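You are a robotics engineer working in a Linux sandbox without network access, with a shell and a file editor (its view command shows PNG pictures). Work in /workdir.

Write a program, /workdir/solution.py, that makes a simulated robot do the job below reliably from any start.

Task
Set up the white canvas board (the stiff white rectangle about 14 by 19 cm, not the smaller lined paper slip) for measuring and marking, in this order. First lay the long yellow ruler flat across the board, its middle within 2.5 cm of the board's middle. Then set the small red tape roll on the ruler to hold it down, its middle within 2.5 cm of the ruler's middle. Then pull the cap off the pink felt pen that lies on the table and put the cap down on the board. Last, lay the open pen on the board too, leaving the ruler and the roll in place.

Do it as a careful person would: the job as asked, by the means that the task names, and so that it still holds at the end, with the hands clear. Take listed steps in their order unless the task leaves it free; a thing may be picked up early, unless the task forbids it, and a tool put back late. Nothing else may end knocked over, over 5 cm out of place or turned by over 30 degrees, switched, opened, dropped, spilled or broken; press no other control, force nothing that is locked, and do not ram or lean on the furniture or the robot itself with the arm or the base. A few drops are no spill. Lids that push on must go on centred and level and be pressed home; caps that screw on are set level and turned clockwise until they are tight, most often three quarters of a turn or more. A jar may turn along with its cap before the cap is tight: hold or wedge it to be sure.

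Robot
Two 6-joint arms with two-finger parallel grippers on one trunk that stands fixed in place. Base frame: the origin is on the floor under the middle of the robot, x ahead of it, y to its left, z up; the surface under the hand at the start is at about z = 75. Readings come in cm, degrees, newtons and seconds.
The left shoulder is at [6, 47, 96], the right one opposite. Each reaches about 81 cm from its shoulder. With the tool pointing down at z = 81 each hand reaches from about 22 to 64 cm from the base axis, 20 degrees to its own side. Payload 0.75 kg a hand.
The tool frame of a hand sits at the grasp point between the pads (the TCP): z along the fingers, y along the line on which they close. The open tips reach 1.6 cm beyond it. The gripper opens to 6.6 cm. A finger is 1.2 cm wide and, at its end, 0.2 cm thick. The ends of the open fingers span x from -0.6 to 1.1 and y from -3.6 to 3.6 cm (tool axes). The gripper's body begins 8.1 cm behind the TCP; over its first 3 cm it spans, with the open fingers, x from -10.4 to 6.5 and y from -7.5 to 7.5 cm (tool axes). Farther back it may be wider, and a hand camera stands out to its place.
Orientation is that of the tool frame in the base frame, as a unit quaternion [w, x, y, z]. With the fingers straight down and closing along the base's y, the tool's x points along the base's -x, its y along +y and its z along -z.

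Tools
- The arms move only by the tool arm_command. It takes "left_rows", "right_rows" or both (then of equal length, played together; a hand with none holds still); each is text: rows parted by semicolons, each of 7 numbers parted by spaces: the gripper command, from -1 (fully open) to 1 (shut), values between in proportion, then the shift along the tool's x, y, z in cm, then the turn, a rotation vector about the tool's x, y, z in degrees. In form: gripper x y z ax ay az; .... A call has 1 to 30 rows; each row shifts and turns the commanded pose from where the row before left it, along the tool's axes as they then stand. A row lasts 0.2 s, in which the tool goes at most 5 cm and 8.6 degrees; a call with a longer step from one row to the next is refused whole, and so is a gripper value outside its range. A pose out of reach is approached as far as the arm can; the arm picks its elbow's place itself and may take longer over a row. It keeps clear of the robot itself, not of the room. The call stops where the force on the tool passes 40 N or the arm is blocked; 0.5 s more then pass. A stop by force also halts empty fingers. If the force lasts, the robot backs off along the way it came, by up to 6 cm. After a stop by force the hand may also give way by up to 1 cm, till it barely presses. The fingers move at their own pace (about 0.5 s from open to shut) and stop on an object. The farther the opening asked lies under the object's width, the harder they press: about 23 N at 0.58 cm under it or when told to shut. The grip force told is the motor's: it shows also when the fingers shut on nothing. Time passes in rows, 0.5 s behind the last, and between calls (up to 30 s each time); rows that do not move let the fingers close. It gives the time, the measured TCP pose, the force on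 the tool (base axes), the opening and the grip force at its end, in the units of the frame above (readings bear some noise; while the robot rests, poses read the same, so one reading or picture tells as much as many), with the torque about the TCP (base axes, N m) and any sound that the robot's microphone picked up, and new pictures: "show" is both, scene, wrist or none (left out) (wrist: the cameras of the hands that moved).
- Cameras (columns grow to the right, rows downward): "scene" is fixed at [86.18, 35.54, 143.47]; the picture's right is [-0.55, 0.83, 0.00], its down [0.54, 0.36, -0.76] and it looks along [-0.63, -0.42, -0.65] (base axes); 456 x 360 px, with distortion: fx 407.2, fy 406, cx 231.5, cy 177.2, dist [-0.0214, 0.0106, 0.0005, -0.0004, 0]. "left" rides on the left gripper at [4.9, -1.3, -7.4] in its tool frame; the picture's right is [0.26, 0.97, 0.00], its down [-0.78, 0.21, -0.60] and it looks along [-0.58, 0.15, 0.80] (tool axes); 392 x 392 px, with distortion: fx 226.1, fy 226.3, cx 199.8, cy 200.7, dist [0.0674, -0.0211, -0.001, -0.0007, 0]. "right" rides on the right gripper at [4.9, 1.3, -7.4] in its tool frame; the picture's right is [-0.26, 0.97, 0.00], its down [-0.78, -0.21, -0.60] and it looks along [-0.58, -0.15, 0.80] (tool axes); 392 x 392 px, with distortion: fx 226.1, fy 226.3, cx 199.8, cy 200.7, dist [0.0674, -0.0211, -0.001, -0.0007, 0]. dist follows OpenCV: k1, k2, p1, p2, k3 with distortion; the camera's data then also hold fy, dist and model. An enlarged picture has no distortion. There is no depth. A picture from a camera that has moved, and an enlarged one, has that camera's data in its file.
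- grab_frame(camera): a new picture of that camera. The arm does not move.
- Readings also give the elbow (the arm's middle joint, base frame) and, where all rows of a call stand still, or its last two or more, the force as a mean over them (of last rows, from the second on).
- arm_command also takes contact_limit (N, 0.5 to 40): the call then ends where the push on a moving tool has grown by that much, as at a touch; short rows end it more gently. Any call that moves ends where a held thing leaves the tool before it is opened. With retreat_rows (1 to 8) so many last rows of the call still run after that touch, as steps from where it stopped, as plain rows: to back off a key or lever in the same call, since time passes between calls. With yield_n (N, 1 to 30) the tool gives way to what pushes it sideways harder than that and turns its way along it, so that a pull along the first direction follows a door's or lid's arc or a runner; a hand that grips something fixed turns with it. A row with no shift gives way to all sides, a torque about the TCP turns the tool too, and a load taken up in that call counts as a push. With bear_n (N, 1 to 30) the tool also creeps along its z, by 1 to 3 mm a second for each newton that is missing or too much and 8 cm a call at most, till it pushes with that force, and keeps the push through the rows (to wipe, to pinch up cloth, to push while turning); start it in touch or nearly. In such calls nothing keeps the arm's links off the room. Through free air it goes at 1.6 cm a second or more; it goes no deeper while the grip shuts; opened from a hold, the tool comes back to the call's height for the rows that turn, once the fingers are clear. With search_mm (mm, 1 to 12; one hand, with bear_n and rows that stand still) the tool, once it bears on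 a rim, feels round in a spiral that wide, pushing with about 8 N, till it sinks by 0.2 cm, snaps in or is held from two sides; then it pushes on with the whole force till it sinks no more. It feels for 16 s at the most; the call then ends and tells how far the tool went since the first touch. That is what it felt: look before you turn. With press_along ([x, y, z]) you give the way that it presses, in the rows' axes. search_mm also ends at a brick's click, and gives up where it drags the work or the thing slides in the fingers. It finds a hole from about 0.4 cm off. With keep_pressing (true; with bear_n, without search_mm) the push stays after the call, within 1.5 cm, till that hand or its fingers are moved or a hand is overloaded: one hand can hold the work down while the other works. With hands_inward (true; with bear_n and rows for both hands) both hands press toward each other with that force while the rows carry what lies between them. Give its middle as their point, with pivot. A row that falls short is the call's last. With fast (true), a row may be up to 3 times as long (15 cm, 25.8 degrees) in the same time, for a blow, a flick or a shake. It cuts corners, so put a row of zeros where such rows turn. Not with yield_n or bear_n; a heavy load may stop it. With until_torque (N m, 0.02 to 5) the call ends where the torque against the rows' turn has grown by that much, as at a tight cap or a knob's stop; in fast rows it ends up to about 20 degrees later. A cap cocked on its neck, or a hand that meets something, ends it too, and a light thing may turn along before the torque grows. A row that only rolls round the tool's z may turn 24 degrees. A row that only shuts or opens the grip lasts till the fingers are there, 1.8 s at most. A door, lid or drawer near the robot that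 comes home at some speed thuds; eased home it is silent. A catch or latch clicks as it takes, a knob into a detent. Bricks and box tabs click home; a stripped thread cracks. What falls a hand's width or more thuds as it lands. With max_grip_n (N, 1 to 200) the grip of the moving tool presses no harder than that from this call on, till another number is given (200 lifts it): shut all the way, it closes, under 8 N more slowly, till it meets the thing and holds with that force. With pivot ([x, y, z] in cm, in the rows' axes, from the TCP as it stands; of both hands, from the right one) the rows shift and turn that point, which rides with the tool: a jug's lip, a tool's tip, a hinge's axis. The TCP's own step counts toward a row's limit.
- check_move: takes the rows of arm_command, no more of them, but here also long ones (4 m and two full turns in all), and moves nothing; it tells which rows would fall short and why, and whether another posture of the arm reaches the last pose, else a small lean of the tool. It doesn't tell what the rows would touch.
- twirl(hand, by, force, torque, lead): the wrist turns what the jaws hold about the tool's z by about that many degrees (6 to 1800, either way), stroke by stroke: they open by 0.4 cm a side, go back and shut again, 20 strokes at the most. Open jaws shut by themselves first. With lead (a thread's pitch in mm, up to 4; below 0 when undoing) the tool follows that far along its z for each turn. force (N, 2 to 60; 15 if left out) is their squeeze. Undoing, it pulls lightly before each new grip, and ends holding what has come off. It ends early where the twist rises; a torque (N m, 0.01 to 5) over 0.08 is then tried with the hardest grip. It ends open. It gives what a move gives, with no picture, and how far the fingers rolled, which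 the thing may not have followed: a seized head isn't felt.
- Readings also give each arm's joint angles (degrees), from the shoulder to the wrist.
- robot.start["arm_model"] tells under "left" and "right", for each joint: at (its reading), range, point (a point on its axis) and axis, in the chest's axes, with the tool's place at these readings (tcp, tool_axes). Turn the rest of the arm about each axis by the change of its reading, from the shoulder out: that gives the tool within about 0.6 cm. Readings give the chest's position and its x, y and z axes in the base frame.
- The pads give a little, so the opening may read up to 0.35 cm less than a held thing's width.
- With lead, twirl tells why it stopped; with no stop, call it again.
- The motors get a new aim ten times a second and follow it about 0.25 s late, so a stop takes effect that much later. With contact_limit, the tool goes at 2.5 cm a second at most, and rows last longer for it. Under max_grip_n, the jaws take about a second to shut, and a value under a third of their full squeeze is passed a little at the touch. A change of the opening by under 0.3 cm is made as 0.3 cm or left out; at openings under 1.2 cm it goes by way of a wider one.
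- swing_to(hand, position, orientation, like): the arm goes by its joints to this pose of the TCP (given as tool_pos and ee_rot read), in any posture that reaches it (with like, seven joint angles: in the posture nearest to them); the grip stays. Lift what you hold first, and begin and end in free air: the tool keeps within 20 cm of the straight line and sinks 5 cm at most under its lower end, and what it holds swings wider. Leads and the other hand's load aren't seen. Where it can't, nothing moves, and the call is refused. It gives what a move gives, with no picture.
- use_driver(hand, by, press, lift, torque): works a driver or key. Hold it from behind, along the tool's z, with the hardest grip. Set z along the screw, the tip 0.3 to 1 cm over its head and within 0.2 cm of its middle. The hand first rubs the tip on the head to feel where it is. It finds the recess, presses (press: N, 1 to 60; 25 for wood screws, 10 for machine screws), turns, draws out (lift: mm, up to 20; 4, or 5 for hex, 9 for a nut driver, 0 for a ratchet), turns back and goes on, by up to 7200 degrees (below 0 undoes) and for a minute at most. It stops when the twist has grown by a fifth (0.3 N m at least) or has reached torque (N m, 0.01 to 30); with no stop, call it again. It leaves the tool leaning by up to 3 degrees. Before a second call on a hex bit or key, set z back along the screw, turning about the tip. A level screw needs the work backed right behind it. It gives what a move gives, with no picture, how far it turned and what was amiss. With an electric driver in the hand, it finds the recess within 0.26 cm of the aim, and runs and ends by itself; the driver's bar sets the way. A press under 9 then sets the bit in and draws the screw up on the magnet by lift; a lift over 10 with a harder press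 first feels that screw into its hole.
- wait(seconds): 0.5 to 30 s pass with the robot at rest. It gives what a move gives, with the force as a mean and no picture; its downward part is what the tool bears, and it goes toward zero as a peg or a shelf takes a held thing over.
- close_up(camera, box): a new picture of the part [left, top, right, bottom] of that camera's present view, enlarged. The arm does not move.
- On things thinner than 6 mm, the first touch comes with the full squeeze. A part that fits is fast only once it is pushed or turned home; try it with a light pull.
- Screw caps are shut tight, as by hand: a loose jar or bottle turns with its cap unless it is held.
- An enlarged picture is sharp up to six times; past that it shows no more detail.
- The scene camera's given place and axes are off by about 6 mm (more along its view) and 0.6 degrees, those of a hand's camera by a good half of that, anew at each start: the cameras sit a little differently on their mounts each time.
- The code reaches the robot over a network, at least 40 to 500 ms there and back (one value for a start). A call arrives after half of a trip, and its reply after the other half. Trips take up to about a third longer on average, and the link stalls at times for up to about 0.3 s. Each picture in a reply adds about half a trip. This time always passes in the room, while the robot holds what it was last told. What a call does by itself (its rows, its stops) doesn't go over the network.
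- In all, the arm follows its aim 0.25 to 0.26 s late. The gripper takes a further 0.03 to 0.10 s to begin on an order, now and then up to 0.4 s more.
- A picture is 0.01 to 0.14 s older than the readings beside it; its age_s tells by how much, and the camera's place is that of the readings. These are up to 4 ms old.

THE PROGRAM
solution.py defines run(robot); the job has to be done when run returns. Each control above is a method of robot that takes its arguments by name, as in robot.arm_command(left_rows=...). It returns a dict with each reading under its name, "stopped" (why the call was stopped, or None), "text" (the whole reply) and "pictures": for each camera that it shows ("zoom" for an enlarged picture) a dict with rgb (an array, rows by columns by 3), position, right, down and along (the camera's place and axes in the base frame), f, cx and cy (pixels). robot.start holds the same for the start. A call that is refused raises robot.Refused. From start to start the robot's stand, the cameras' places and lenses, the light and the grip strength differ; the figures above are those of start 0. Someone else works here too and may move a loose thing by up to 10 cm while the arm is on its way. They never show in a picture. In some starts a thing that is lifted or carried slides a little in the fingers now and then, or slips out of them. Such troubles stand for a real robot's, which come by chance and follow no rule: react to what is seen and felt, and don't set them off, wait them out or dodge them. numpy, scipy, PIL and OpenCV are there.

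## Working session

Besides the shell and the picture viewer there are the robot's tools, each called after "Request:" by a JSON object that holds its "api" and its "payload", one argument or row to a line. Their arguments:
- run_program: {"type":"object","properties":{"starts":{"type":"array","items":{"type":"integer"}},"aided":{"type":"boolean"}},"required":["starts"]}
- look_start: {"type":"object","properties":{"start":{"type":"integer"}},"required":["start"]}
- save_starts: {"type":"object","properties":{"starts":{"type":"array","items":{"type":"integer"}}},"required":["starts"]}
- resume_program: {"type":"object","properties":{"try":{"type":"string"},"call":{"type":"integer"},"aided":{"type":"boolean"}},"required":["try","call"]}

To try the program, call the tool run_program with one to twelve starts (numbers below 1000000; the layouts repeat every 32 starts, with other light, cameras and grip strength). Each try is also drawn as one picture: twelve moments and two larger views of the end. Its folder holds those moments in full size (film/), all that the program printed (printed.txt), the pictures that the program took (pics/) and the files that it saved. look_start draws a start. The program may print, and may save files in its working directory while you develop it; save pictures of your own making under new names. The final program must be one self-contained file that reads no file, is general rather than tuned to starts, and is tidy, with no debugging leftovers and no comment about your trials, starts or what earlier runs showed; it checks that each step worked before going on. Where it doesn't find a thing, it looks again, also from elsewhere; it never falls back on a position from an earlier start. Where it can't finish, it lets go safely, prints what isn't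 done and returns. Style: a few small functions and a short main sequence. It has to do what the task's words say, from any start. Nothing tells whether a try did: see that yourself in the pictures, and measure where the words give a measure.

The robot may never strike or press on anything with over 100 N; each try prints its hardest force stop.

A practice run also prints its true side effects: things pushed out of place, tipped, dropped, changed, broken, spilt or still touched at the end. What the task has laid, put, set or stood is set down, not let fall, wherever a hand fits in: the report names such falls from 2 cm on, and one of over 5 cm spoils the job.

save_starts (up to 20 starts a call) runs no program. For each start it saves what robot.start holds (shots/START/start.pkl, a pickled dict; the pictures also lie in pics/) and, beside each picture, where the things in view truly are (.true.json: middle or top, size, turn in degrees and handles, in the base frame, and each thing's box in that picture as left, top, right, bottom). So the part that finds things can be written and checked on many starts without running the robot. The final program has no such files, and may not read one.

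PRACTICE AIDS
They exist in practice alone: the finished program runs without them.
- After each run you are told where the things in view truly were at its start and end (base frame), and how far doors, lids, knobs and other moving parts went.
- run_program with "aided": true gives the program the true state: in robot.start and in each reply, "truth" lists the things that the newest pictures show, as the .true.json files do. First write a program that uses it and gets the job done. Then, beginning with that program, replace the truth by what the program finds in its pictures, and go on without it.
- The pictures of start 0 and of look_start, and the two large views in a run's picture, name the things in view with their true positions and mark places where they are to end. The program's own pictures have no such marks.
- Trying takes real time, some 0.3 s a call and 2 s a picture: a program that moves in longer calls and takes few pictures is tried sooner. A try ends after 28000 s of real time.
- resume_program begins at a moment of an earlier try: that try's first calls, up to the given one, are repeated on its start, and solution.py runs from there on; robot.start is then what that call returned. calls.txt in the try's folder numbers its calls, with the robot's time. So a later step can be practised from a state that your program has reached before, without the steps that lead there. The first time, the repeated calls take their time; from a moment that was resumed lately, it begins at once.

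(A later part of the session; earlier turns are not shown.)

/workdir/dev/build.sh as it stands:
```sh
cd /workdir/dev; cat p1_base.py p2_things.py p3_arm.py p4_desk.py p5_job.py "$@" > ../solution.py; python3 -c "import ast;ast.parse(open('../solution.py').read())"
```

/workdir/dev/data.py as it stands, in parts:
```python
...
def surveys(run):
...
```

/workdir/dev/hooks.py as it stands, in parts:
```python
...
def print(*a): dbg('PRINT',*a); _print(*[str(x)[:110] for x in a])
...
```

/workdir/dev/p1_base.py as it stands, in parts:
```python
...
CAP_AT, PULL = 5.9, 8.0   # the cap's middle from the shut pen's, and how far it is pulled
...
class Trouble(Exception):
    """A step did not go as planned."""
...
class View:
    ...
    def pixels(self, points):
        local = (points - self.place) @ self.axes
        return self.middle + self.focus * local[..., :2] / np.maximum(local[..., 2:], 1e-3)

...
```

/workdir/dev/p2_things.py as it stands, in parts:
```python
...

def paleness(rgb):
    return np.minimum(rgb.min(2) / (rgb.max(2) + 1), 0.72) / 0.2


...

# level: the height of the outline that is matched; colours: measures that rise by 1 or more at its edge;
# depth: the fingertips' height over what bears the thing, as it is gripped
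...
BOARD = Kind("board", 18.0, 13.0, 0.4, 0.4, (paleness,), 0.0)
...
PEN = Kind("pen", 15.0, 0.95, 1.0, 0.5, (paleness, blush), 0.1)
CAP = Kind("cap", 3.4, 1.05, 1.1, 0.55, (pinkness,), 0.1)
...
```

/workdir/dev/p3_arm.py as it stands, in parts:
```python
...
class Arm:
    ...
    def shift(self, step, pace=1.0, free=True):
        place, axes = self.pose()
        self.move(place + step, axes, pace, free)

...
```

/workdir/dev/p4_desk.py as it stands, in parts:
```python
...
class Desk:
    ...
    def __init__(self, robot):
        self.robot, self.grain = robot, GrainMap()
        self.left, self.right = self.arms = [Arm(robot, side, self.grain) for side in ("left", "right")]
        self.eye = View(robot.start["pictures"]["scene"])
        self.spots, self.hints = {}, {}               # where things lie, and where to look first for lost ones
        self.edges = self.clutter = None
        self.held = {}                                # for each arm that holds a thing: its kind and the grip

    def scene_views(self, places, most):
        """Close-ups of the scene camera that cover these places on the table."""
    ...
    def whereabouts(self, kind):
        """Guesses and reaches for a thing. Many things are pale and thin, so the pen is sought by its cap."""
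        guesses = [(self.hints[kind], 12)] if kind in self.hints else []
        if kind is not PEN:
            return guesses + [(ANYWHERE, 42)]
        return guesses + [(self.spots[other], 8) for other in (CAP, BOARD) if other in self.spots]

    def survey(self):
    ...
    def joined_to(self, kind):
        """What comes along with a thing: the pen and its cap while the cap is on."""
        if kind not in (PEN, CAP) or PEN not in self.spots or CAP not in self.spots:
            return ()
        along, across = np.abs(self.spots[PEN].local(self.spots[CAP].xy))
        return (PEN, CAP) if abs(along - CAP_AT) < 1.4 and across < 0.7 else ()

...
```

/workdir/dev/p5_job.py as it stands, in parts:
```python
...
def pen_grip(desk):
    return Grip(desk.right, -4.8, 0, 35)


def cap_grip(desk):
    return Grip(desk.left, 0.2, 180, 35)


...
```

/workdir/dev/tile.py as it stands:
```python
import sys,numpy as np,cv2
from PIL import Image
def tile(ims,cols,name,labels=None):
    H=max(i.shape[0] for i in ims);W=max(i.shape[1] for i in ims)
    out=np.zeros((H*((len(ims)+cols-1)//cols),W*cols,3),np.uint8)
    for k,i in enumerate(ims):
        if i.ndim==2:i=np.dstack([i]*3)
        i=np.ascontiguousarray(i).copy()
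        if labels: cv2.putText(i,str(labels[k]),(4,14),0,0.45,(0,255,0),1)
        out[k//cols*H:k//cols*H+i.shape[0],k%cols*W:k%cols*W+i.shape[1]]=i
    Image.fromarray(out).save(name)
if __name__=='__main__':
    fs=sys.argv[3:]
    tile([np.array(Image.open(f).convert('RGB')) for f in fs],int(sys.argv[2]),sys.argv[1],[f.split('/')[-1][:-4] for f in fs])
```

```bash
cd /workdir && cat dev/p5_job.py dev/hooks.py
```

```text
# ---------------------------------------------------------------- choosing grips and places

BODY = np.array([[x, side * y, z] for side in (1, -1) for x, y, z in (       # the gripper's outer corners
    (6.5, 2.0, -9.0), (6.5, 2.0, -11.5), (3.0, 4.0, -9.7), (3.0, 7.5, -9.7), (-3.0, 7.5, -9.7), (-10.4, 2.5, -9.7))])


class Grip(namedtuple("Grip", "arm shift turn lean")):
    """How a hand holds a thing: how far along it, turned from its length by how much, and its lean."""

    def pose(self, spot, lift=0.0):
        height = spot.floor + 0.55 * abs(np.sin(np.radians(self.lean))) + lift
        return np.r_[spot.point(self.shift), height], attitude(spot.yaw + self.turn, self.lean)

    def descent(self, spot, lift=HIGH):
        return self.pose(spot, lift), self.pose(spot)


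def any_grips(desk, kind):
    shifts = np.arange(-6, 7, 1.5) if kind.length > 10 else [0.0]
    turns = range(0, 360, 20) if kind is ROLL else (0, 180)
    return [Grip(*choice) for choice in product(desk.arms, shifts, turns, (-20, 0, 10, 20, 30))
            if abs(choice[1]) < kind.length / 3]


def crowding(room, wanted):
    return 8 * np.maximum(0.0, 1 - room / wanted) ** 2


def awkwardness(desk, kind, grip, spot):
    """How ill this grip suits a thing at this spot: the arm's strain and the want of room for the hand."""
    cost = sum(grip.arm.strain(*pose) for pose in grip.descent(spot))
    if cost == np.inf:
        return cost
    place, axes = grip.pose(spot)
    fingers = place + np.array(list(product((-0.6, 1.0), (kind.width / 2 + GAP) * np.array([1, -1]), [0]))) @ axes.T
    cost += crowding(desk.room(fingers[:, :2], spot.floor, kind, *desk.joined_to(kind)), 1.2)
    body = place + BODY @ axes.T
    for height, weight in ((5.5, 0.5), (9.0, 0.15)):
        low = body[body[:, 2] < TABLE + height]
        if len(low):
            cost += weight * crowding(desk.room(low[:, :2], low[:, 2].min() - 2.0), 3.0)
    return cost


def best_goal(desk, kind, grip, goals):
    """The cost and the spot of the goal that suits this grip best. Goals are (cost, spot) pairs."""
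    start = grip.arm.joints_at(*grip.pose(desk.spots[kind]))
    best = np.inf, None
    for cost, goal in sorted(goals, key=lambda pair: pair[0]):
        if cost < best[0]:
            end = grip.arm.joints_at(*grip.pose(goal))
            twist = abs(end[3] + end[5] - start[3] - start[5])
            cost += awkwardness(desk, kind, grip, goal) + (twist / 200) ** 2
            best = min(best, (cost, goal), key=lambda pair: pair[0])
    return best


def goal_in_reach(desk, kind, grip, goals, via=()):
    """The best goal that the arm can get to by way of these poses, or None."""
    for _ in range(12):
        goal = best_goal(desk, kind, grip, goals)[1]
        if goal is None or grip.arm.can_follow(*via, *grip.descent(goal, CARRY)):
            return goal
        goals = [(cost, spot) for cost, spot in goals
                 if spot.xy[0] > goal.xy[0] + 0.5 or abs(wrap(spot.yaw - goal.yaw)) > 40]
    return None


def best_grip(desk, kind, grips, goals):
    """The grip with which a thing is best brought to one of the goals, or None."""
    spot, plans = desk.spots[kind], []
    for grip in grips:
        cost = awkwardness(desk, kind, grip, spot) + (grip.shift / 7) ** 2 + (grip.lean / 45) ** 2
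        if cost < np.inf:
            plans.append((cost + best_goal(desk, kind, grip, goals)[0], grip))
    for cost, grip in sorted(plans, key=lambda plan: plan[0])[:20]:
        down = grip.descent(spot)
        if cost < np.inf and grip.arm.can_follow(*down) and goal_in_reach(desk, kind, grip, goals, down):
            return grip
    return None


def free_goals(desk, kind, spots, wanted):
    """Those of the spots that have room for the thing, each with its cost."""
    rooms = (desk.room(spot.footprint(kind), spot.floor, kind, *desk.joined_to(kind)) for spot in spots)
    return [(crowding(room, wanted), spot) for room, spot in zip(rooms, spots) if room > 0]


def nearby_goals(desk, kind, xs, ys):
    """Free spots on the table, shifted by so much from where the thing lies."""
    start = desk.spots[kind]
    goals = free_goals(desk, kind, [Spot(start.xy + shift, start.yaw, TABLE) for shift in product(xs, ys)], 3.0)
    return [(cost + np.linalg.norm(spot.xy - start.xy) / 10, spot) for cost, spot in goals]


def ruler_goals(desk):
    board = desk.spots[BOARD]
    goals = []
    for shift, turn, flip in product((0, -0.6, 0.6), (0, -8, 8, -16, 16, -30, 30), (0, 180)):
        spot = Spot(board.point(shift), board.yaw + turn + flip, TABLE + BOARD.height)
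        cost = crowding(desk.room(spot.footprint(RULER), spot.floor, RULER), 1.5)
        goals.append((cost + 0.3 * abs(shift) + (turn / 6) ** 2, spot))
    return goals


def roll_goals(desk):
    ruler = desk.spots[RULER]
    return [(0.0, Spot(ruler.xy, yaw, ruler.floor + RULER.height)) for yaw in range(-90, 91, 30)]


def board_goals(desk, kind, alongs, turns):
    """Spots on the bare board with room from its edges and from all that is on it."""
    board, goals = desk.spots[BOARD], []
    for along, across, side, turn in product(alongs, np.arange(2.6, 5.6, 0.3), (1, -1), turns):
        spot = Spot(board.point(along, side * across), board.yaw + turn, TABLE + BOARD.height)
        places = spot.footprint(kind)
        room = min(desk.room(places, spot.floor, kind), -board.gap(BOARD, places).max())
        if room > 0:
            goals.append((crowding(room, 2.0), spot))
    return goals


def pen_goals(desk):
    turns = [flip + turn for flip in (0, 180) for turn in (0, -4, 4, -8, 8, -15, 15)]
    return board_goals(desk, PEN, (-1.0, -0.5, 0.0, 0.5, 1.0), turns)


def cap_goals(desk):
    """Spots for the cap, each with the added cost of what it leaves for the pen beyond the ruler."""
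    goals = board_goals(desk, CAP, (-6.4, -5.2, -4.0, 4.0, 5.2, 6.4), range(0, 360, 15))
    places = np.reshape([spot.footprint(CAP) for _, spot in goals], (len(goals), len(outline(CAP)[0]), 2))
    rest = np.full(len(goals), 20.0)
    for cost, pen in pen_goals(desk):
        if pen.xy[0] > desk.spots[RULER].xy[0] and pen_grip(desk).arm.strain(*pen_grip(desk).pose(pen)) < 2:
            fingers = np.linalg.norm(places - pen.point(pen_grip(desk).shift), axis=2).min(1)
            rest = np.minimum(rest, cost + crowding(pen.gap(PEN, places).min(1), 2.0) + crowding(fingers, 5.0))
    return [(cost + more, spot) for (cost, spot), more in zip(goals, rest)]


def pen_grip(desk):
    return Grip(desk.right, -4.8, 0, 35)


def cap_grip(desk):
    return Grip(desk.left, 0.2, 180, 35)


def meeting_cost(desk, pen):
    """How ill a spot of the shut pen suits the right hand holding it while the left pulls at its cap."""
    cost = awkwardness(desk, PEN, pen_grip(desk), pen)
    for pull in (0, PULL):
        if cost < np.inf:
            cost += awkwardness(desk, CAP, cap_grip(desk), pen._replace(xy=pen.point(CAP_AT + pull)))
    return cost


def meeting_goals(desk):
    spots = [Spot(np.array([x, y], float), yaw, TABLE)
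             for x, y, yaw in product(range(28, 50, 2), range(-22, 0, 2), (75, 90, 105, 120))]
    return [(cost + meeting_cost(desk, spot), spot) for cost, spot in free_goals(desk, PEN, spots, 3.0)]


# ---------------------------------------------------------------- handling

def make_sure_held(arm, kind):
    if not kind.width - 0.55 < arm.width < kind.width + 0.4:
        raise Trouble(f"the {kind.name} is not in the {arm.side} hand")


def approach(desk, kind, grip, opening):
    """Come to just over a thing with this opening, looking twice on the way down."""
    arm = grip.arm
    arm.move(*grip.pose(desk.spots[kind], HIGH))
    for lift in (7.5, 3.0):
        arm.move(*grip.pose(desk.spots[kind], lift), 1.5)
        if desk.check(kind, arm) > 2.5:
            raise Trouble(f"the {kind.name} has been moved")
        if not arm.can_follow(grip.pose(desk.spots[kind])):
            raise Trouble(f"the {arm.side} hand can't get down to the {kind.name} this way")
        if arm.opening != opening:
            arm.set_opening(opening)
    if not arm.fixes:
        raise Trouble(f"the {arm.side} hand's true place is not known")


def take(desk, kind, grip):
    """Grip a thing where it lies."""
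    arm = grip.arm
    approach(desk, kind, grip, kind.width + 2 * GAP)
    if arm.lower(*grip.pose(desk.spots[kind], kind.depth)) > 0.6:
        raise Trouble(f"something is in the way beside the {kind.name}")
    arm.set_opening(kind.width + GAP, kind.width + 0.3, 0)
    make_sure_held(arm, kind)
    desk.held[arm] = kind, grip


def carry(desk, kind, grip, base, goals):
    """Carry a held thing low to the best of the goals on base (None: the table) and rest it there."""
    arm = grip.arm
    arm.shift((desk.spots[kind].floor + CARRY + 0.3 - arm.pose()[0][2]) * UP, 0.7)
    for _ in range(3):
        goal = goal_in_reach(desk, kind, grip, goals(desk))
        if goal is None:
            break
        make_sure_held(arm, kind)
        arm.move(*grip.pose(goal._replace(floor=TABLE), CARRY), 2.0)
        if base is None:
            arm.look()
        if (base is None or desk.check(base, arm) < 0.6) and arm.can_follow(grip.pose(goal)):
            make_sure_held(arm, kind)
            arm.lower(*grip.pose(goal, min(kind.depth, 0.1) - 0.05))
            desk.spots[kind] = goal
            return
    raise Trouble(f"there is no place for the {kind.name}")


def rise(arm):
    arm.shift(1.5 * UP, 0.5, free=False)
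    arm.shift(6 * UP)


def release(desk, arm):
    """Open the fingers a little and rise."""
    desk.held.pop(arm, None)
    arm.set_opening(*np.minimum(arm.width + np.array([0.0, 0.5, 1.0, 1.6]), WIDE))
    rise(arm)


def bring(desk, kind, base, goals):
    """Pick a thing up, put it at one of the goals and let go; one too near the trunk is only drawn out."""
    grip = best_grip(desk, kind, any_grips(desk, kind), goals(desk))
    if grip is None and kind is RULER:
        return draw_out(desk)
    if grip is None:
        raise Trouble(f"no hand reaches the {kind.name}")
    take(desk, kind, grip)
    carry(desk, kind, grip, base, goals)
    release(desk, grip.arm)


def draw_out(desk):
    """Slide the ruler away from the trunk with the fingertips resting on it."""
    goals = nearby_goals(desk, RULER, [max(30 - desk.spots[RULER].xy[0], 3)], range(-9, 10, 3))
    grip = best_grip(desk, RULER, [Grip(*choice) for choice in product(desk.arms, [0], (90, 270), (-20, -35))], goals)
    if grip is None:
        raise Trouble("no hand reaches the ruler")
    approach(desk, RULER, grip, 4.0)
    left = grip.arm.lower(*grip.pose(desk.spots[RULER], RULER.height))
    for spot in (desk.spots[RULER], best_goal(desk, RULER, grip, goals)[1]):
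        grip.arm.move(*grip.pose(spot, RULER.height + left - 0.35), 0.5, free=False)
    rise(grip.arm)


def clear_hands(desk):
    """Set down whatever the hands still hold and take them out of the way."""
    for arm, (kind, grip) in desk.held.items():
        place, axes = arm.pose()
        spot = Spot(place[:2], yaw_of(axes) - grip.turn, desk.support(place[:2], kind))
        desk.spots[kind] = spot = spot._replace(xy=spot.point(-grip.shift))
        if arm.width > kind.width / 2:
            with suppress(Trouble):
                arm.lower(*grip.pose(spot, 0.1))
    for arm in desk.arms:
        with suppress(Trouble):
            if arm.opening == 0:
                release(desk, arm)
        arm.park()


# ---------------------------------------------------------------- the job

def off_middle(desk, kind, base):
    return np.linalg.norm(desk.spots[kind].xy - desk.spots[base].xy)


def roll_is_on(desk, spot):
    """Whether the roll lies on the ruler's outline at this spot."""
    return ROLL in desk.spots and spot.gap(RULER, desk.spots[ROLL].xy) < ROLL.width / 2


def ruler_is_laid(desk):
    return off_middle(desk, RULER, BOARD) < (2.1 if roll_is_on(desk, desk.spots[RULER]) else 1.4)


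def lay_ruler(desk):
    board = desk.spots[BOARD]
    if roll_is_on(desk, desk.spots[RULER]) or roll_is_on(desk, board):
        goals = nearby_goals(desk, ROLL, range(-15, 16, 3), range(-24, 25, 3))
        bring(desk, ROLL, None, lambda desk: [(cost, spot) for cost, spot in goals if board.gap(RULER, spot.xy) > 5])
    else:
        bring(desk, RULER, BOARD, ruler_goals)


def is_on_board(kind, desk):
    board, ruler, spot = (desk.spots[k] for k in (BOARD, RULER, kind))
    places = spot.footprint(kind)
    return (board.gap(BOARD, spot.xy) < -0.4 and board.gap(BOARD, places).max() < kind.length / 6
            and ruler.gap(RULER, places).min() > -0.5)


def is_at_good_goal(spot, goals):
    least = min([cost for cost, _ in goals] + [50])
    return any(cost < least + 2 and np.linalg.norm(goal.xy - spot.xy) < 1.5 and abs(wrap(goal.yaw - spot.yaw)) < 8
               for cost, goal in goals)


def uncap(desk):
    """Lay the pen where both hands reach it, or, if it lies so, pull the cap off and put both on the board."""
    hold, pull = pen_grip(desk), cap_grip(desk)
    pen = desk.spots[PEN]
    desk.spots[PEN] = pen._replace(yaw=pen.yaw + 180 * (pen.local(desk.spots[CAP].xy)[0] < 0))
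    goals = meeting_goals(desk)
    if not is_at_good_goal(desk.spots[PEN], goals):
        return bring(desk, PEN, None, lambda desk: goals)
    take(desk, PEN, hold)
    pen = desk.spots[PEN]
    desk.spots[CAP] = pen._replace(xy=pen.point(CAP_AT))
    take(desk, CAP, pull)
    for grip in (hold, pull):
        grip.arm.shift(1.0 * UP, 0.5, free=False)
    pull.arm.shift(PULL * np.r_[heading(pen.yaw), 0], 1.0, free=False)
    hold.arm.set_opening(0)
    make_sure_held(hold.arm, PEN)
    carry(desk, CAP, pull, BOARD, cap_goals)
    release(desk, pull.arm)
    desk.check(CAP, pull.arm)
    pull.arm.park()
    if is_on_board(CAP, desk):
        carry(desk, PEN, hold, BOARD, pen_goals)
        release(desk, hold.arm)


Step = namedtuple("Step", "words things is_done do")
STEPS = (
    Step("lay the ruler across the board", (BOARD, RULER, ROLL), ruler_is_laid, lay_ruler),
    Step("set the roll on the ruler", (), lambda desk: off_middle(desk, ROLL, RULER) < 1.4,
         lambda desk: bring(desk, ROLL, RULER, roll_goals)),
    Step("pull the cap off", (CAP, PEN), lambda desk: not desk.joined_to(PEN), uncap),
    Step("put the cap on the board", (), partial(is_on_board, CAP), lambda desk: bring(desk, CAP, BOARD, cap_goals)),
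    Step("lay the pen on the board", (), partial(is_on_board, PEN), lambda desk: bring(desk, PEN, BOARD, pen_goals)))


def open_steps(desk):
    """Clear the hands, look at the table and give the steps from the first that is not seen to be done."""
    clear_hands(desk)
    desk.survey()
    for index, step in enumerate(STEPS):
        if not all(kind in desk.spots or desk.seek(kind) for kind in step.things) or not step.is_done(desk):
            return STEPS[index:]
    return ()


def run(robot):
    desk, steps = Desk(robot), STEPS
    for _ in range(ROUNDS):
        try:
            steps = open_steps(desk)
            if not steps:
                return
            missing = [kind.name for kind in steps[0].things if kind not in desk.spots]
            if missing:
                raise Trouble(f"the {missing[0]} is nowhere to be seen")
            steps[0].do(desk)
        except (Trouble, robot.Refused) as trouble:
            print(trouble)
    with suppress(Trouble, robot.Refused):
        steps = open_steps(desk)
    for step in steps:
        print("not done:", step.words)

# ================= development wrapper
import pickle as _pk, time as _tm, traceback as _tb
np.set_printoptions(precision=2,suppress=True,linewidth=220)
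_OUT=[];_LOG=[]
def dbg(*a): _OUT.append(' '.join(str(x) for x in a))
def _truth(names=('ruler','canvas board','paper tape roll','felt pen','felt pen cap')):
    for _,_,r in _LOG[::-1]:
        if 'truth' in r:
            return {t['name']:t for t in r['truth'] if t['name'] in names and not (t['centre'][1]<-42 and t['centre'][2]>80)}
    return {}
class _Spy:
    def __init__(s,robot): s._r=robot; s.start=robot.start; s.Refused=robot.Refused; _LOG.append(('start',{},robot.start))
    def __getattr__(s,n):
        def f(**k):
            r=getattr(s._r,n)(**k); _LOG.append((n,k,r))
            if n=='check_move' and 'every row is in reach' not in r['text']: dbg('   check_move:',r['text'][:200].replace('\n',' '))
            return r
        return f
def _F(h):
    for _,_,r in _LOG[::-1]:
        if h+'_ft_force' in r: return np.array(r[h+'_ft_force']),r[h+'_gripper_force']
def _near(s): return ' '.join(f"{k}{t['centre']}y{t['yaw']:.0f}t{t['tilt']}" for k,t in _truth().items() if np.linalg.norm(np.array(t['centre'])-s.pose()[0])<11 and k!='canvas board')
def _n(): return f'#{len(_LOG)-1}'
_move=Arm.move
def _m(s,p,R,pace=2.5,free=True):
    try: _move(s,p,R,pace,free)
    finally:
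        n,nR=s.pose(); dbg(_n(),s.side[0],'move',p.round(1),'err',n-p,turn_of(nR@R.T).round(1),'F',_F(s.side)[0].round(),'w',s.width,_near(s) if s.opening==0 else '')
Arm.move=_m
_lower=Arm.lower
def _lo(s,p,R):
    h=_lower(s,p,R); dbg(_n(),s.side[0],'LOWERED',s.pose()[0]-p,'Fz',[r[s.side+'_ft_force'][2] for n,k,r in _LOG[-4:] if n=='arm_command']); return h
Arm.lower=_lo
_LK=[]
_loc=GrainMap.locate
def _lc(s,v,d):
    r=_loc(s,v,d); _LK.append(round(float(r[1]),2)); return r
GrainMap.locate=_lc
_look=Arm.look
def _l(s):
    _LK.clear(); b=s.pose(); n=len(s.fixes); v=_look(s); a=s.pose(); ok=len(s.fixes)>n
    dbg(_n(),s.side[0],'LOOK',ok,'like',_LK,'chg',a[0]-b[0],turn_of(a[1]@b[1].T).round(1),'fing',s.fingers)
    _LOG[-1][2]['view']=(v.place,v.axes,ok)
    return v
Arm.look=_l
_so=Arm.set_opening
def _s(s,*o):
    try: _so(s,*o)
    finally: dbg(_n(),s.side[0],'open %.1f'%o[-1],'w',s.width,'grip',_F(s.side)[1],'F',_F(s.side)[0].round(),'at',s.pose()[0],_near(s))
Arm.set_opening=_s
_match=match
def match(kind,cameras,guess,reach,swing,step):
    r=_match(kind,cameras,guess,reach,swing,step)
    if step<0.2: dbg(_n(),'  see',kind.name,r[0].xy,'yaw %.1f floor %.1f edge %.2f sight %.2f'%(r[0].yaw,r[0].floor,r[1],r[2])); _LOG[-1][2].setdefault('seen',[]).append((kind.name,tuple(r[0]),r[1],r[2]))
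    return r
_app=approach
def approach(desk,kind,grip,o): dbg('TAKE',kind.name,grip.arm.side,[float(x) for x in grip[1:]]); return _app(desk,kind,grip,o)
_os=open_steps
def open_steps(desk):
    r=_os(desk); dbg(_n(),'STEP',r[0].words if r else 'ALL DONE','t %.0f'%[x[2]['time'] for x in _LOG if 'time' in x[2]][-1],'|',' '.join(f"{k}{t['centre']}y{t['yaw']:.0f}t{t['tilt']}" for k,t in _truth().items())); return r
_seek=Desk.seek
def _sk(s,k): dbg('SEEK',k.name); return _seek(s,k)
Desk.seek=_sk
_print=print
def print(*a): dbg('PRINT',*a); _print(*[str(x)[:110] for x in a])
_run=run
def run(robot):
    try: _run(_Spy(robot))
    except Exception: dbg(_tb.format_exc()); _print(_tb.format_exc()[-400:])
    dbg('cpu %.0f'%_tm.process_time())
    open('out.txt','w').write('\n'.join(_OUT)+'\n'); _pk.dump(_LOG,open('log.pkl','wb'))
```

```bash
cd /workdir/dev && cat t_det.py data.py replay.py ends.py; ls ../runs | head -50
```

```text
from data import *
from multiprocessing import Pool
cv2.setNumThreads(1)
class Hide(View):
    def top(s,image,cells,h):
        t=View.top(s,image,cells,h); t[s.spot.gap(s.kind,cells)<1.2]=np.nan; return t
def job(a):
    run,names=a; S=surveys(run); off=offset(*S[0][1:]); res=[]; last={}
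    for i,V,T in S:
        for n in names:
            if n not in T: continue
            if n=='cap' and np.linalg.norm(T['cap'][0]-T['pen'][0])>7 and T['cap'][2]<75.7: continue
            kind=KINDS[n]; key=(np.round(T[n][0]/1.5).tolist(),n=='ruler' and T['roll'][2]>76)
            if last.get(n)==key: continue
            last[n]=key
            g=Spot(T[n][0]+off,T[n][1],floor_of(n,T[n][2]))
            s=match(kind,[V],g,3,20,0.25)[0]; s,e,si=match(kind,[V],s,1.2,60/kind.length,0.08)[:3]
            H=[]
            for v in V: h=copy.copy(v); h.__class__=Hide; h.spot=g; h.kind=kind; H.append(h)
            if i==S[0][0] or i==S[-1][0]:
                f=match(kind,[H],ANYWHERE,42,90,0.25)[0]; f,fe,fs=match(kind,[H],f,1.2,60/kind.length,0.08)[:3]
                fl=f'F{f.xy.round().astype(int)}e{fe:.2f}s{fs:.2f}'
            else: fl=''
            res.append((n,f"{run[4:].replace('start','')}#{i}{'B' if g.floor>75.2 else ''} d{np.linalg.norm(s.xy-g.xy):.1f} e{e:.2f} s{si:.2f} {fl}"))
    return res
if __name__=='__main__':
    names=sys.argv[1].split(','); runs=[f.split('/')[-2] for p in sys.argv[2:] for f in sorted(glob.glob(f'/workdir/runs/{p}*/log.pkl'))]
    R=sum(Pool(2).map(job,[(r,names) for r in runs],1),[])
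    for n in names: print(n.upper(),' | '.join(t for k,t in R if k==n))
# surveys with truth, from aided logs -> cache
from replay import *
import glob,os
NAMES={'canvas board':'board','ruler':'ruler','paper tape roll':'roll','felt pen':'pen','felt pen cap':'cap'}
KINDS={k.name:k for k in (BOARD,RULER,ROLL,PEN,CAP)}
def surveys(run):
    L=load(run); T={}; out=[]; V=[]; 
    def upd(r):
        got=set()
        for t in r.get('truth',[]):
            if t['name'] in NAMES and t['centre'][2]<81:
                n=NAMES[t['name']]; yaw=t['yaw']-(90 if n in('pen','cap') else 0); got.add(n)
                T[n]=(np.array(t['centre'][:2]),yaw,t['centre'][2])
        return got
    for i,(n,k,r) in enumerate(L+[('end',{},{})]):
        if n=='close_up' and k['camera']=='scene': V.append(View(r['pictures']['zoom']))
        else:
            if len(V)>=4: out.append((i-1,V,dict(T)))
            V=[]
        upd(r)
    return out
def offset(V,T):
    s=match(BOARD,[V],Spot(T['board'][0],T['board'][1],TABLE),3,3,0.25)[0]; return s.xy-T['board'][0]
def floor_of(n,z): return max(TABLE,z-KINDS[n].height/2-0.02)
import sys,pickle,numpy as np,time
sys.path.insert(0,'/workdir/dev')
from tile import tile
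src=''.join(open(f'/workdir/dev/{f}.py').read() for f in('p1_base','p2_things','p3_arm','p4_desk','p5_job'))
exec(compile(src,'sol','exec')); np.set_printoptions(precision=2,suppress=True,linewidth=200)
def load(run): return pickle.load(open(f'/workdir/runs/{run}/log.pkl','rb'))
class Replay:
    def __init__(s,L): s.L=L; s.start=L[0][2]; s.i=0
    def nxt(s,**k): s.i+=1; return s.L[s.i][2]
    arm_command=close_up=nxt
    def check_move(s,**k): return {'text':'every row is in reach'}
def first_views(L):
    V=[]
    for n,k,r in L[1:]:
        if n=='close_up' and k['camera']=='scene': V.append(View(r['pictures']['zoom']))
        elif V: break
    return V
def desk_of(run,kinds=None):
    L=load(run); d=Desk(Replay(L)); V=first_views(L); d.scene_views=lambda *a:V
    d.survey(); return d,V,L
def topview(V,step=0.125,corner=(12.,-52),size=(58,100),z=TABLE):
    c=grid(corner,(int(size[0]/step),int(size[1]/step)),step)
    return np.nan_to_num(merged([v.top(v.rgb,c,z) for v in V])).astype(np.uint8)
from replay import *
import glob
ims=[];lab=[]
for pat in sys.argv[1:]:
  for f in sorted(glob.glob(f'/workdir/runs/{pat}*/log.pkl')):
    run=f.split('/')[-2]; L=load(run); V=[]
    for n,k,r in L[::-1]:
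        if n=='close_up' and k['camera']=='scene': V.append(View(r['pictures']['zoom']))
        elif V: break
    seen=[s for _,_,r in L for s in r.get('seen',[]) if s[0]=='board' and s[2]>0.65]
    c=seen[-1][1][0]
    ims.append(topview(V,0.1,(c[0]-10,c[1]-18),(20,36),75.6)); lab.append(run[4:])
tile(ims,3,'/workdir/dev/t.png',lab)
003_start0
004_start0
004_start2
005_start0
005_start1
005_start2
006_start0
006_start1
006_start2
007_start0
008_start0
009_start1
010_start2
011_start2
012_start10
012_start3
012_start4
012_start5
012_start7
012_start8
```

```bash
cd /workdir/dev && python3 - <<'E'
import re
s=open('p2_things.py').read()
a=s.index('def paleness'); b=s.index('# level:')
s=s[:a]+'''def shares(rgb):
    """Red, green and blue as shares of the brightest; in the dark they fade, as their hue is unsure."""
    return np.moveaxis(rgb / np.maximum(rgb.max(2, keepdims=True), 130), 2, 0)


def paleness(rgb):
    return np.minimum(rgb.min(2) / (rgb.max(2) + 1), 0.72) / 0.2


def redness(rgb):
    red, green, blue = shares(rgb)
    return (red + blue - 2 * green) / 0.12


def yellowness(rgb):
    return -redness(rgb)


def pinkness(rgb):
    red, green, blue = shares(rgb)
    return np.clip(np.minimum(red - green, 2 * (blue - green) + 0.04), 0, None) / 0.05


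def blush(rgb):
    red, green, _ = shares(rgb)
    return np.minimum(red - green, 0.2) / 0.05


'''+s[b:]
open('p2_things.py','w').write(s)
E
time python3 t_det.py roll,pen,cap,ruler 012 009
```

```text
ROLL 10#7 d0.2 e0.92 s1.00 F[65 -9]e0.55s0.86 | 10#89 d0.2 e0.89 s1.00  | 10#155B d0.1 e1.00 s1.00  | 3#9 d0.2 e1.00 s1.00 F[ 60 -13]e0.40s1.00 | 3#96B d0.0 e1.00 s1.00  | 3#218B d0.0 e1.00 s1.00 F[36 -2]e0.43s0.97 | 4#9 d0.2 e1.00 s1.00 F[48 28]e0.46s0.75 | 4#140B d0.2 e1.00 s1.00  | 5#7 d0.4 e1.00 s1.00 F[ 49 -13]e0.38s0.86 | 5#135B d0.1 e1.00 s1.00  | 7#8 d3.0 e0.03 s0.50 F[ 64 -10]e0.56s0.58 | 7#157B d0.6 e0.97 s0.64  | 7#316 d0.2 e0.60 s1.00  | 7#384B d0.1 e0.98 s1.00  | 7#769 d0.4 e0.51 s1.00  | 7#809B d0.1 e0.99 s1.00 F[ 64 -10]e0.55s0.58 | 8#7 d0.2 e1.00 s1.00 F[ 58 -10]e0.47s1.00 | 8#119 d0.3 e1.00 s0.86  | 8#193B d0.1 e1.00 s1.00  | 1#9 d0.3 e1.00 s1.00 F[ 53 -14]e0.40s1.00 | 1#80B d0.0 e1.00 s1.00 
PEN 10#7 d0.6 e1.00 s1.00 F[62 10]e0.38s1.00 | 10#192 d0.8 e1.00 s1.00  | 10#307B d0.1 e1.00 s1.00  | 3#9 d0.2 e1.00 s1.00 F[ 35 -17]e0.78s1.00 | 3#138 d0.3 e1.00 s1.00  | 3#218B d0.6 e0.98 s1.00 F[58 -7]e0.61s1.00 | 4#9 d0.1 e1.00 s1.00 F[53 -8]e0.73s1.00 | 4#179 d0.4 e1.00 s1.00  | 4#256B d0.4 e1.00 s1.00 F[53 -8]e0.73s1.00 | 5#7 d0.7 e1.00 s1.00 F[ 26 -17]e0.75s1.00 | 5#170 d0.8 e1.00 s1.00  | 5#248B d0.3 e0.98 s1.00 F[32  8]e0.76s1.00 | 7#8 d0.6 e1.00 s1.00 F[54 -4]e0.77s1.00 | 7#198 d0.5 e1.00 s1.00  | 7#276B d0.9 e0.79 s1.00  | 8#7 d0.1 e1.00 s1.00 F[57 10]e1.00s1.00 | 8#232 d0.3 e1.00 s1.00  | 8#306B d0.9 e0.90 s1.00 F[57 10]e1.00s1.00 | 1#9 d0.7 e1.00 s1.00 F[51 -8]e0.74s1.00 | 1#118 d0.2 e1.00 s1.00  | 1#195B d0.4 e1.00 s1.00 F[ 52 -10]e0.77s1.00
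CAP 10#7 d0.7 e1.00 s1.00 F[ 50 -24]e0.46s0.83 | 10#192 d0.3 e1.00 s1.00  | 10#307B d0.1 e1.00 s1.00  | 3#9 d0.5 e0.95 s1.00 F[58 20]e0.25s1.00 | 3#138 d0.2 e1.00 s1.00  | 3#218B d0.1 e1.00 s1.00 F[43 12]e0.28s1.00 | 4#9 d0.3 e0.97 s1.00 F[ 62 -26]e0.27s1.00 | 4#179 d0.1 e1.00 s1.00  | 4#256B d0.2 e1.00 s1.00 F[ 64 -26]e0.30s1.00 | 5#7 d0.7 e0.90 s1.00 F[ 59 -24]e0.36s0.83 | 5#170 d0.4 e1.00 s1.00  | 5#248B d0.2 e1.00 s1.00 F[ 59 -24]e0.36s0.83 | 7#8 d0.4 e1.00 s1.00 F[64 -4]e0.37s1.00 | 7#198 d0.2 e1.00 s1.00  | 7#276B d0.3 e1.00 s1.00  | 8#7 d0.2 e1.00 s1.00 F[59 -5]e0.40s1.00 | 8#232 d0.2 e1.00 s1.00  | 8#306B d0.1 e1.00 s1.00 F[36 13]e0.45s1.00 | 1#9 d0.7 e0.94 s1.00 F[ 63 -25]e0.45s0.50 | 1#118 d0.4 e1.00 s1.00  | 1#195B d0.2 e1.00 s1.00 F[37  1]e0.43s1.00
RULER 10#7 d0.3 e1.00 s1.00 F[54  6]e0.44s1.00 | 10#44B d0.1 e1.00 s1.00  | 10#155B d0.2 e0.86 s1.00  | 3#9 d0.3 e1.00 s1.00 F[35 -1]e0.55s0.71 | 3#53B d0.1 e1.00 s1.00  | 3#96B d0.2 e0.95 s1.00  | 3#218B d0.2 e0.95 s1.00 F[36 -1]e0.60s0.63 | 4#9 d0.2 e1.00 s1.00 F[45 -2]e0.53s0.89 | 4#28 d0.2 e1.00 s1.00  | 4#59 d0.2 e1.00 s1.00  | 4#98B d0.1 e1.00 s1.00  | 4#140B d0.3 e0.96 s1.00  | 5#7 d0.5 e1.00 s1.00 F[34 -1]e0.49s0.92 | 5#56 d0.7 e1.00 s1.00  | 5#97B d0.1 e1.00 s1.00  | 5#135B d0.2 e0.97 s1.00  | 7#8 d0.5 e1.00 s1.00 F[40 13]e0.58s0.61 | 7#48B d0.1 e0.82 s0.89  | 7#90B d0.4 e0.89 s1.00  | 7#157B d0.3 e0.77 s0.61  | 7#316B d0.3 e0.83 s0.82  | 7#384B d0.3 e0.70 s0.71  | 7#769B d0.3 e0.80 s0.71  | 7#809B d0.5 e0.71 s0.74 F[19 37]e0.83s0.50 | 8#7 d0.4 e1.00 s0.58 F[58 -2]e0.44s1.00 | 8#69 d0.4 e1.00 s1.00  | 8#106B d0.0 e1.00 s1.00  | 8#193B d0.3 e0.95 s1.00  | 1#9 d0.6 e1.00 s1.00 F[42 -2]e0.44s1.00 | 1#44B d0.0 e1.00 s1.00  | 1#80B d0.2 e0.96 s1.00 
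real	1m4.290s
user	1m46.044s
sys	0m4.078s
```

```bash
cd /workdir/dev && cat > x3.py <<'E'
from data import *
S=surveys('012_start7')
ims=[];lab=[]
for i,V,T in S:
    if i in (8,316,769):
        p=np.r_[T['roll'][0],75.7]
        for v in V:
            px=v.pixels(p)
            if 0<px[0]<v.rgb.shape[1] and 0<px[1]<v.rgb.shape[0]:
                im=np.pad(v.rgb.astype(np.uint8),((80,80),(80,80),(0,0)))[int(px[1]):int(px[1])+160,int(px[0]):int(px[0])+160]
                ims.append(cv2.resize(im,None,fx=2,fy=2)); lab.append(f'{i} {T["roll"][0]}')
print(V[0].place, V[0].rgb.shape)
tile(ims,4,'/workdir/dev/t.png',lab)
E
python3 x3.py
```

```text
[ 31.57 -80.36 132.46] (360, 456, 3)
```

View /workdir/dev/t.png

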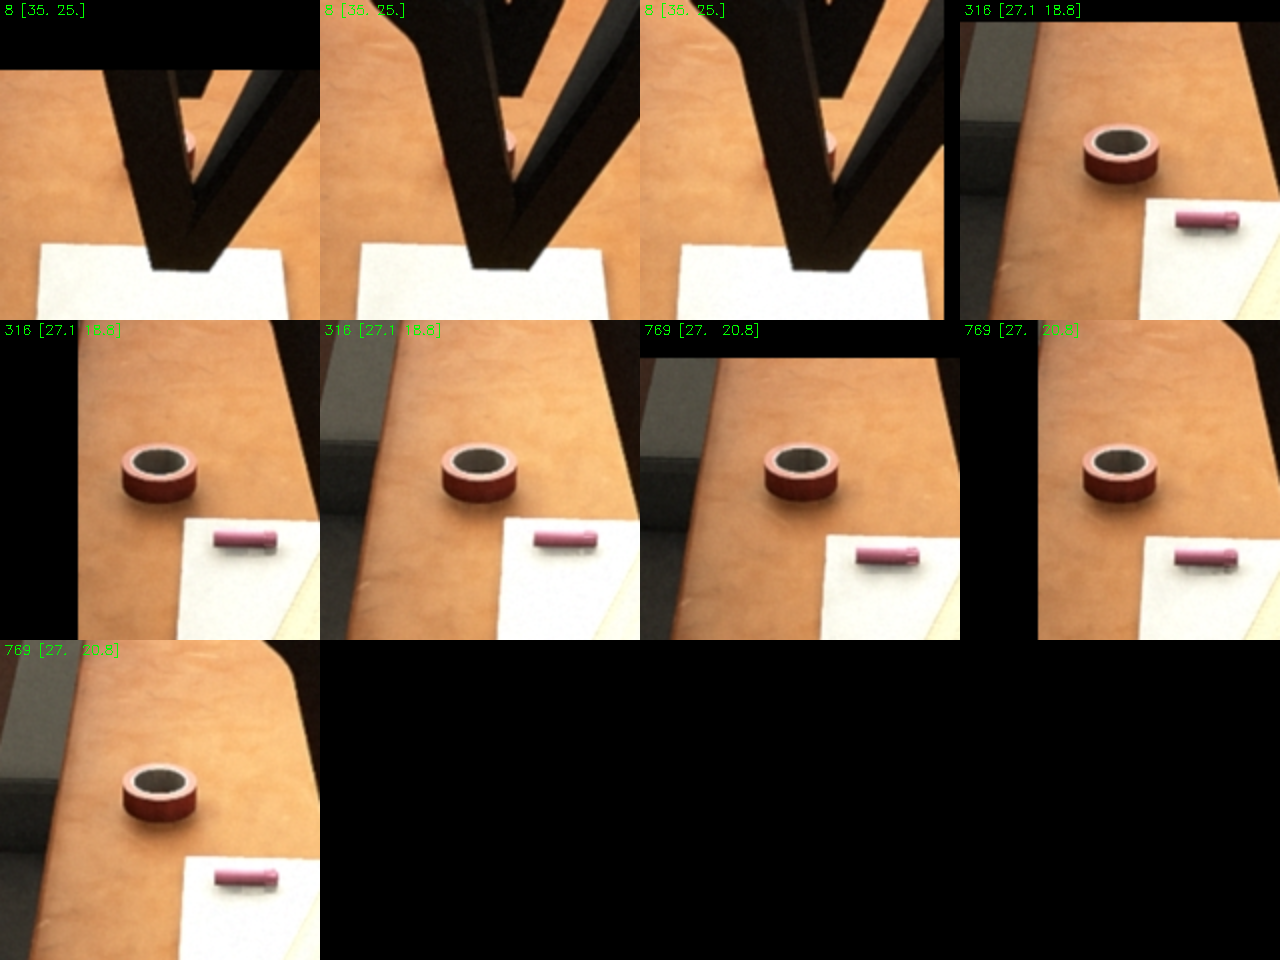

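```bash
cd /workdir/dev && python3 - <<'E'
s=open('p4_desk.py').read()
s=s.replace('''        self.held = {}                                # for each arm that holds a thing: its kind and the grip
''','''        self.held = {}                                # for each arm that holds a thing: its kind and the grip
        self.pulled = False                           # whether the cap has been pulled at
''')
s=s.replace('''        return guesses + [(self.spots[other], 8) for other in (CAP, BOARD) if other in self.spots]
''','''        by_cap = [(self.spots[CAP], 8)] if CAP in self.spots else []
        return guesses + by_cap + [(self.spots[BOARD], 8)] if self.pulled else by_cap
''')
open('p4_desk.py','w').write(s)
s=open('p5_job.py').read()
s=s.replace('''    hold, pull = pen_grip(desk), cap_grip(desk)
    pen = desk.spots[PEN]
''','''    if not desk.joined_to(PEN):
        raise Trouble("the pen is not seen clearly")
    hold, pull = pen_grip(desk), cap_grip(desk)
    pen = desk.spots[PEN]
''')
s=s.replace('''    pull.arm.shift(PULL * np.r_''','''    desk.pulled = True
    pull.arm.shift(PULL * np.r_''')
s=s.replace("lambda desk: not desk.joined_to(PEN), uncap)","lambda desk: desk.pulled and not desk.joined_to(PEN), uncap)")
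open('p5_job.py','w').write(s)
E
grep -n "BOARD\], 8" p4_desk.py
```

```text
61:        return guesses + by_cap + [(self.spots[BOARD], 8)] if self.pulled else by_cap
```

```bash
cd /workdir/dev && python3 - <<'E'
s=open('p4_desk.py').read()
s=s.replace('''        by_cap = [(self.spots[CAP], 8)] if CAP in self.spots else []
        return guesses + by_cap + [(self.spots[BOARD], 8)] if self.pulled else by_cap
''','''        guesses, others = (guesses, (BOARD, CAP)) if self.pulled else ([], (CAP,))
        return guesses + [(self.spots[other], 8) for other in others if other in self.spots]
''')
open('p4_desk.py','w').write(s)
E
sh build.sh hooks.py
```

```text
(no output)
```

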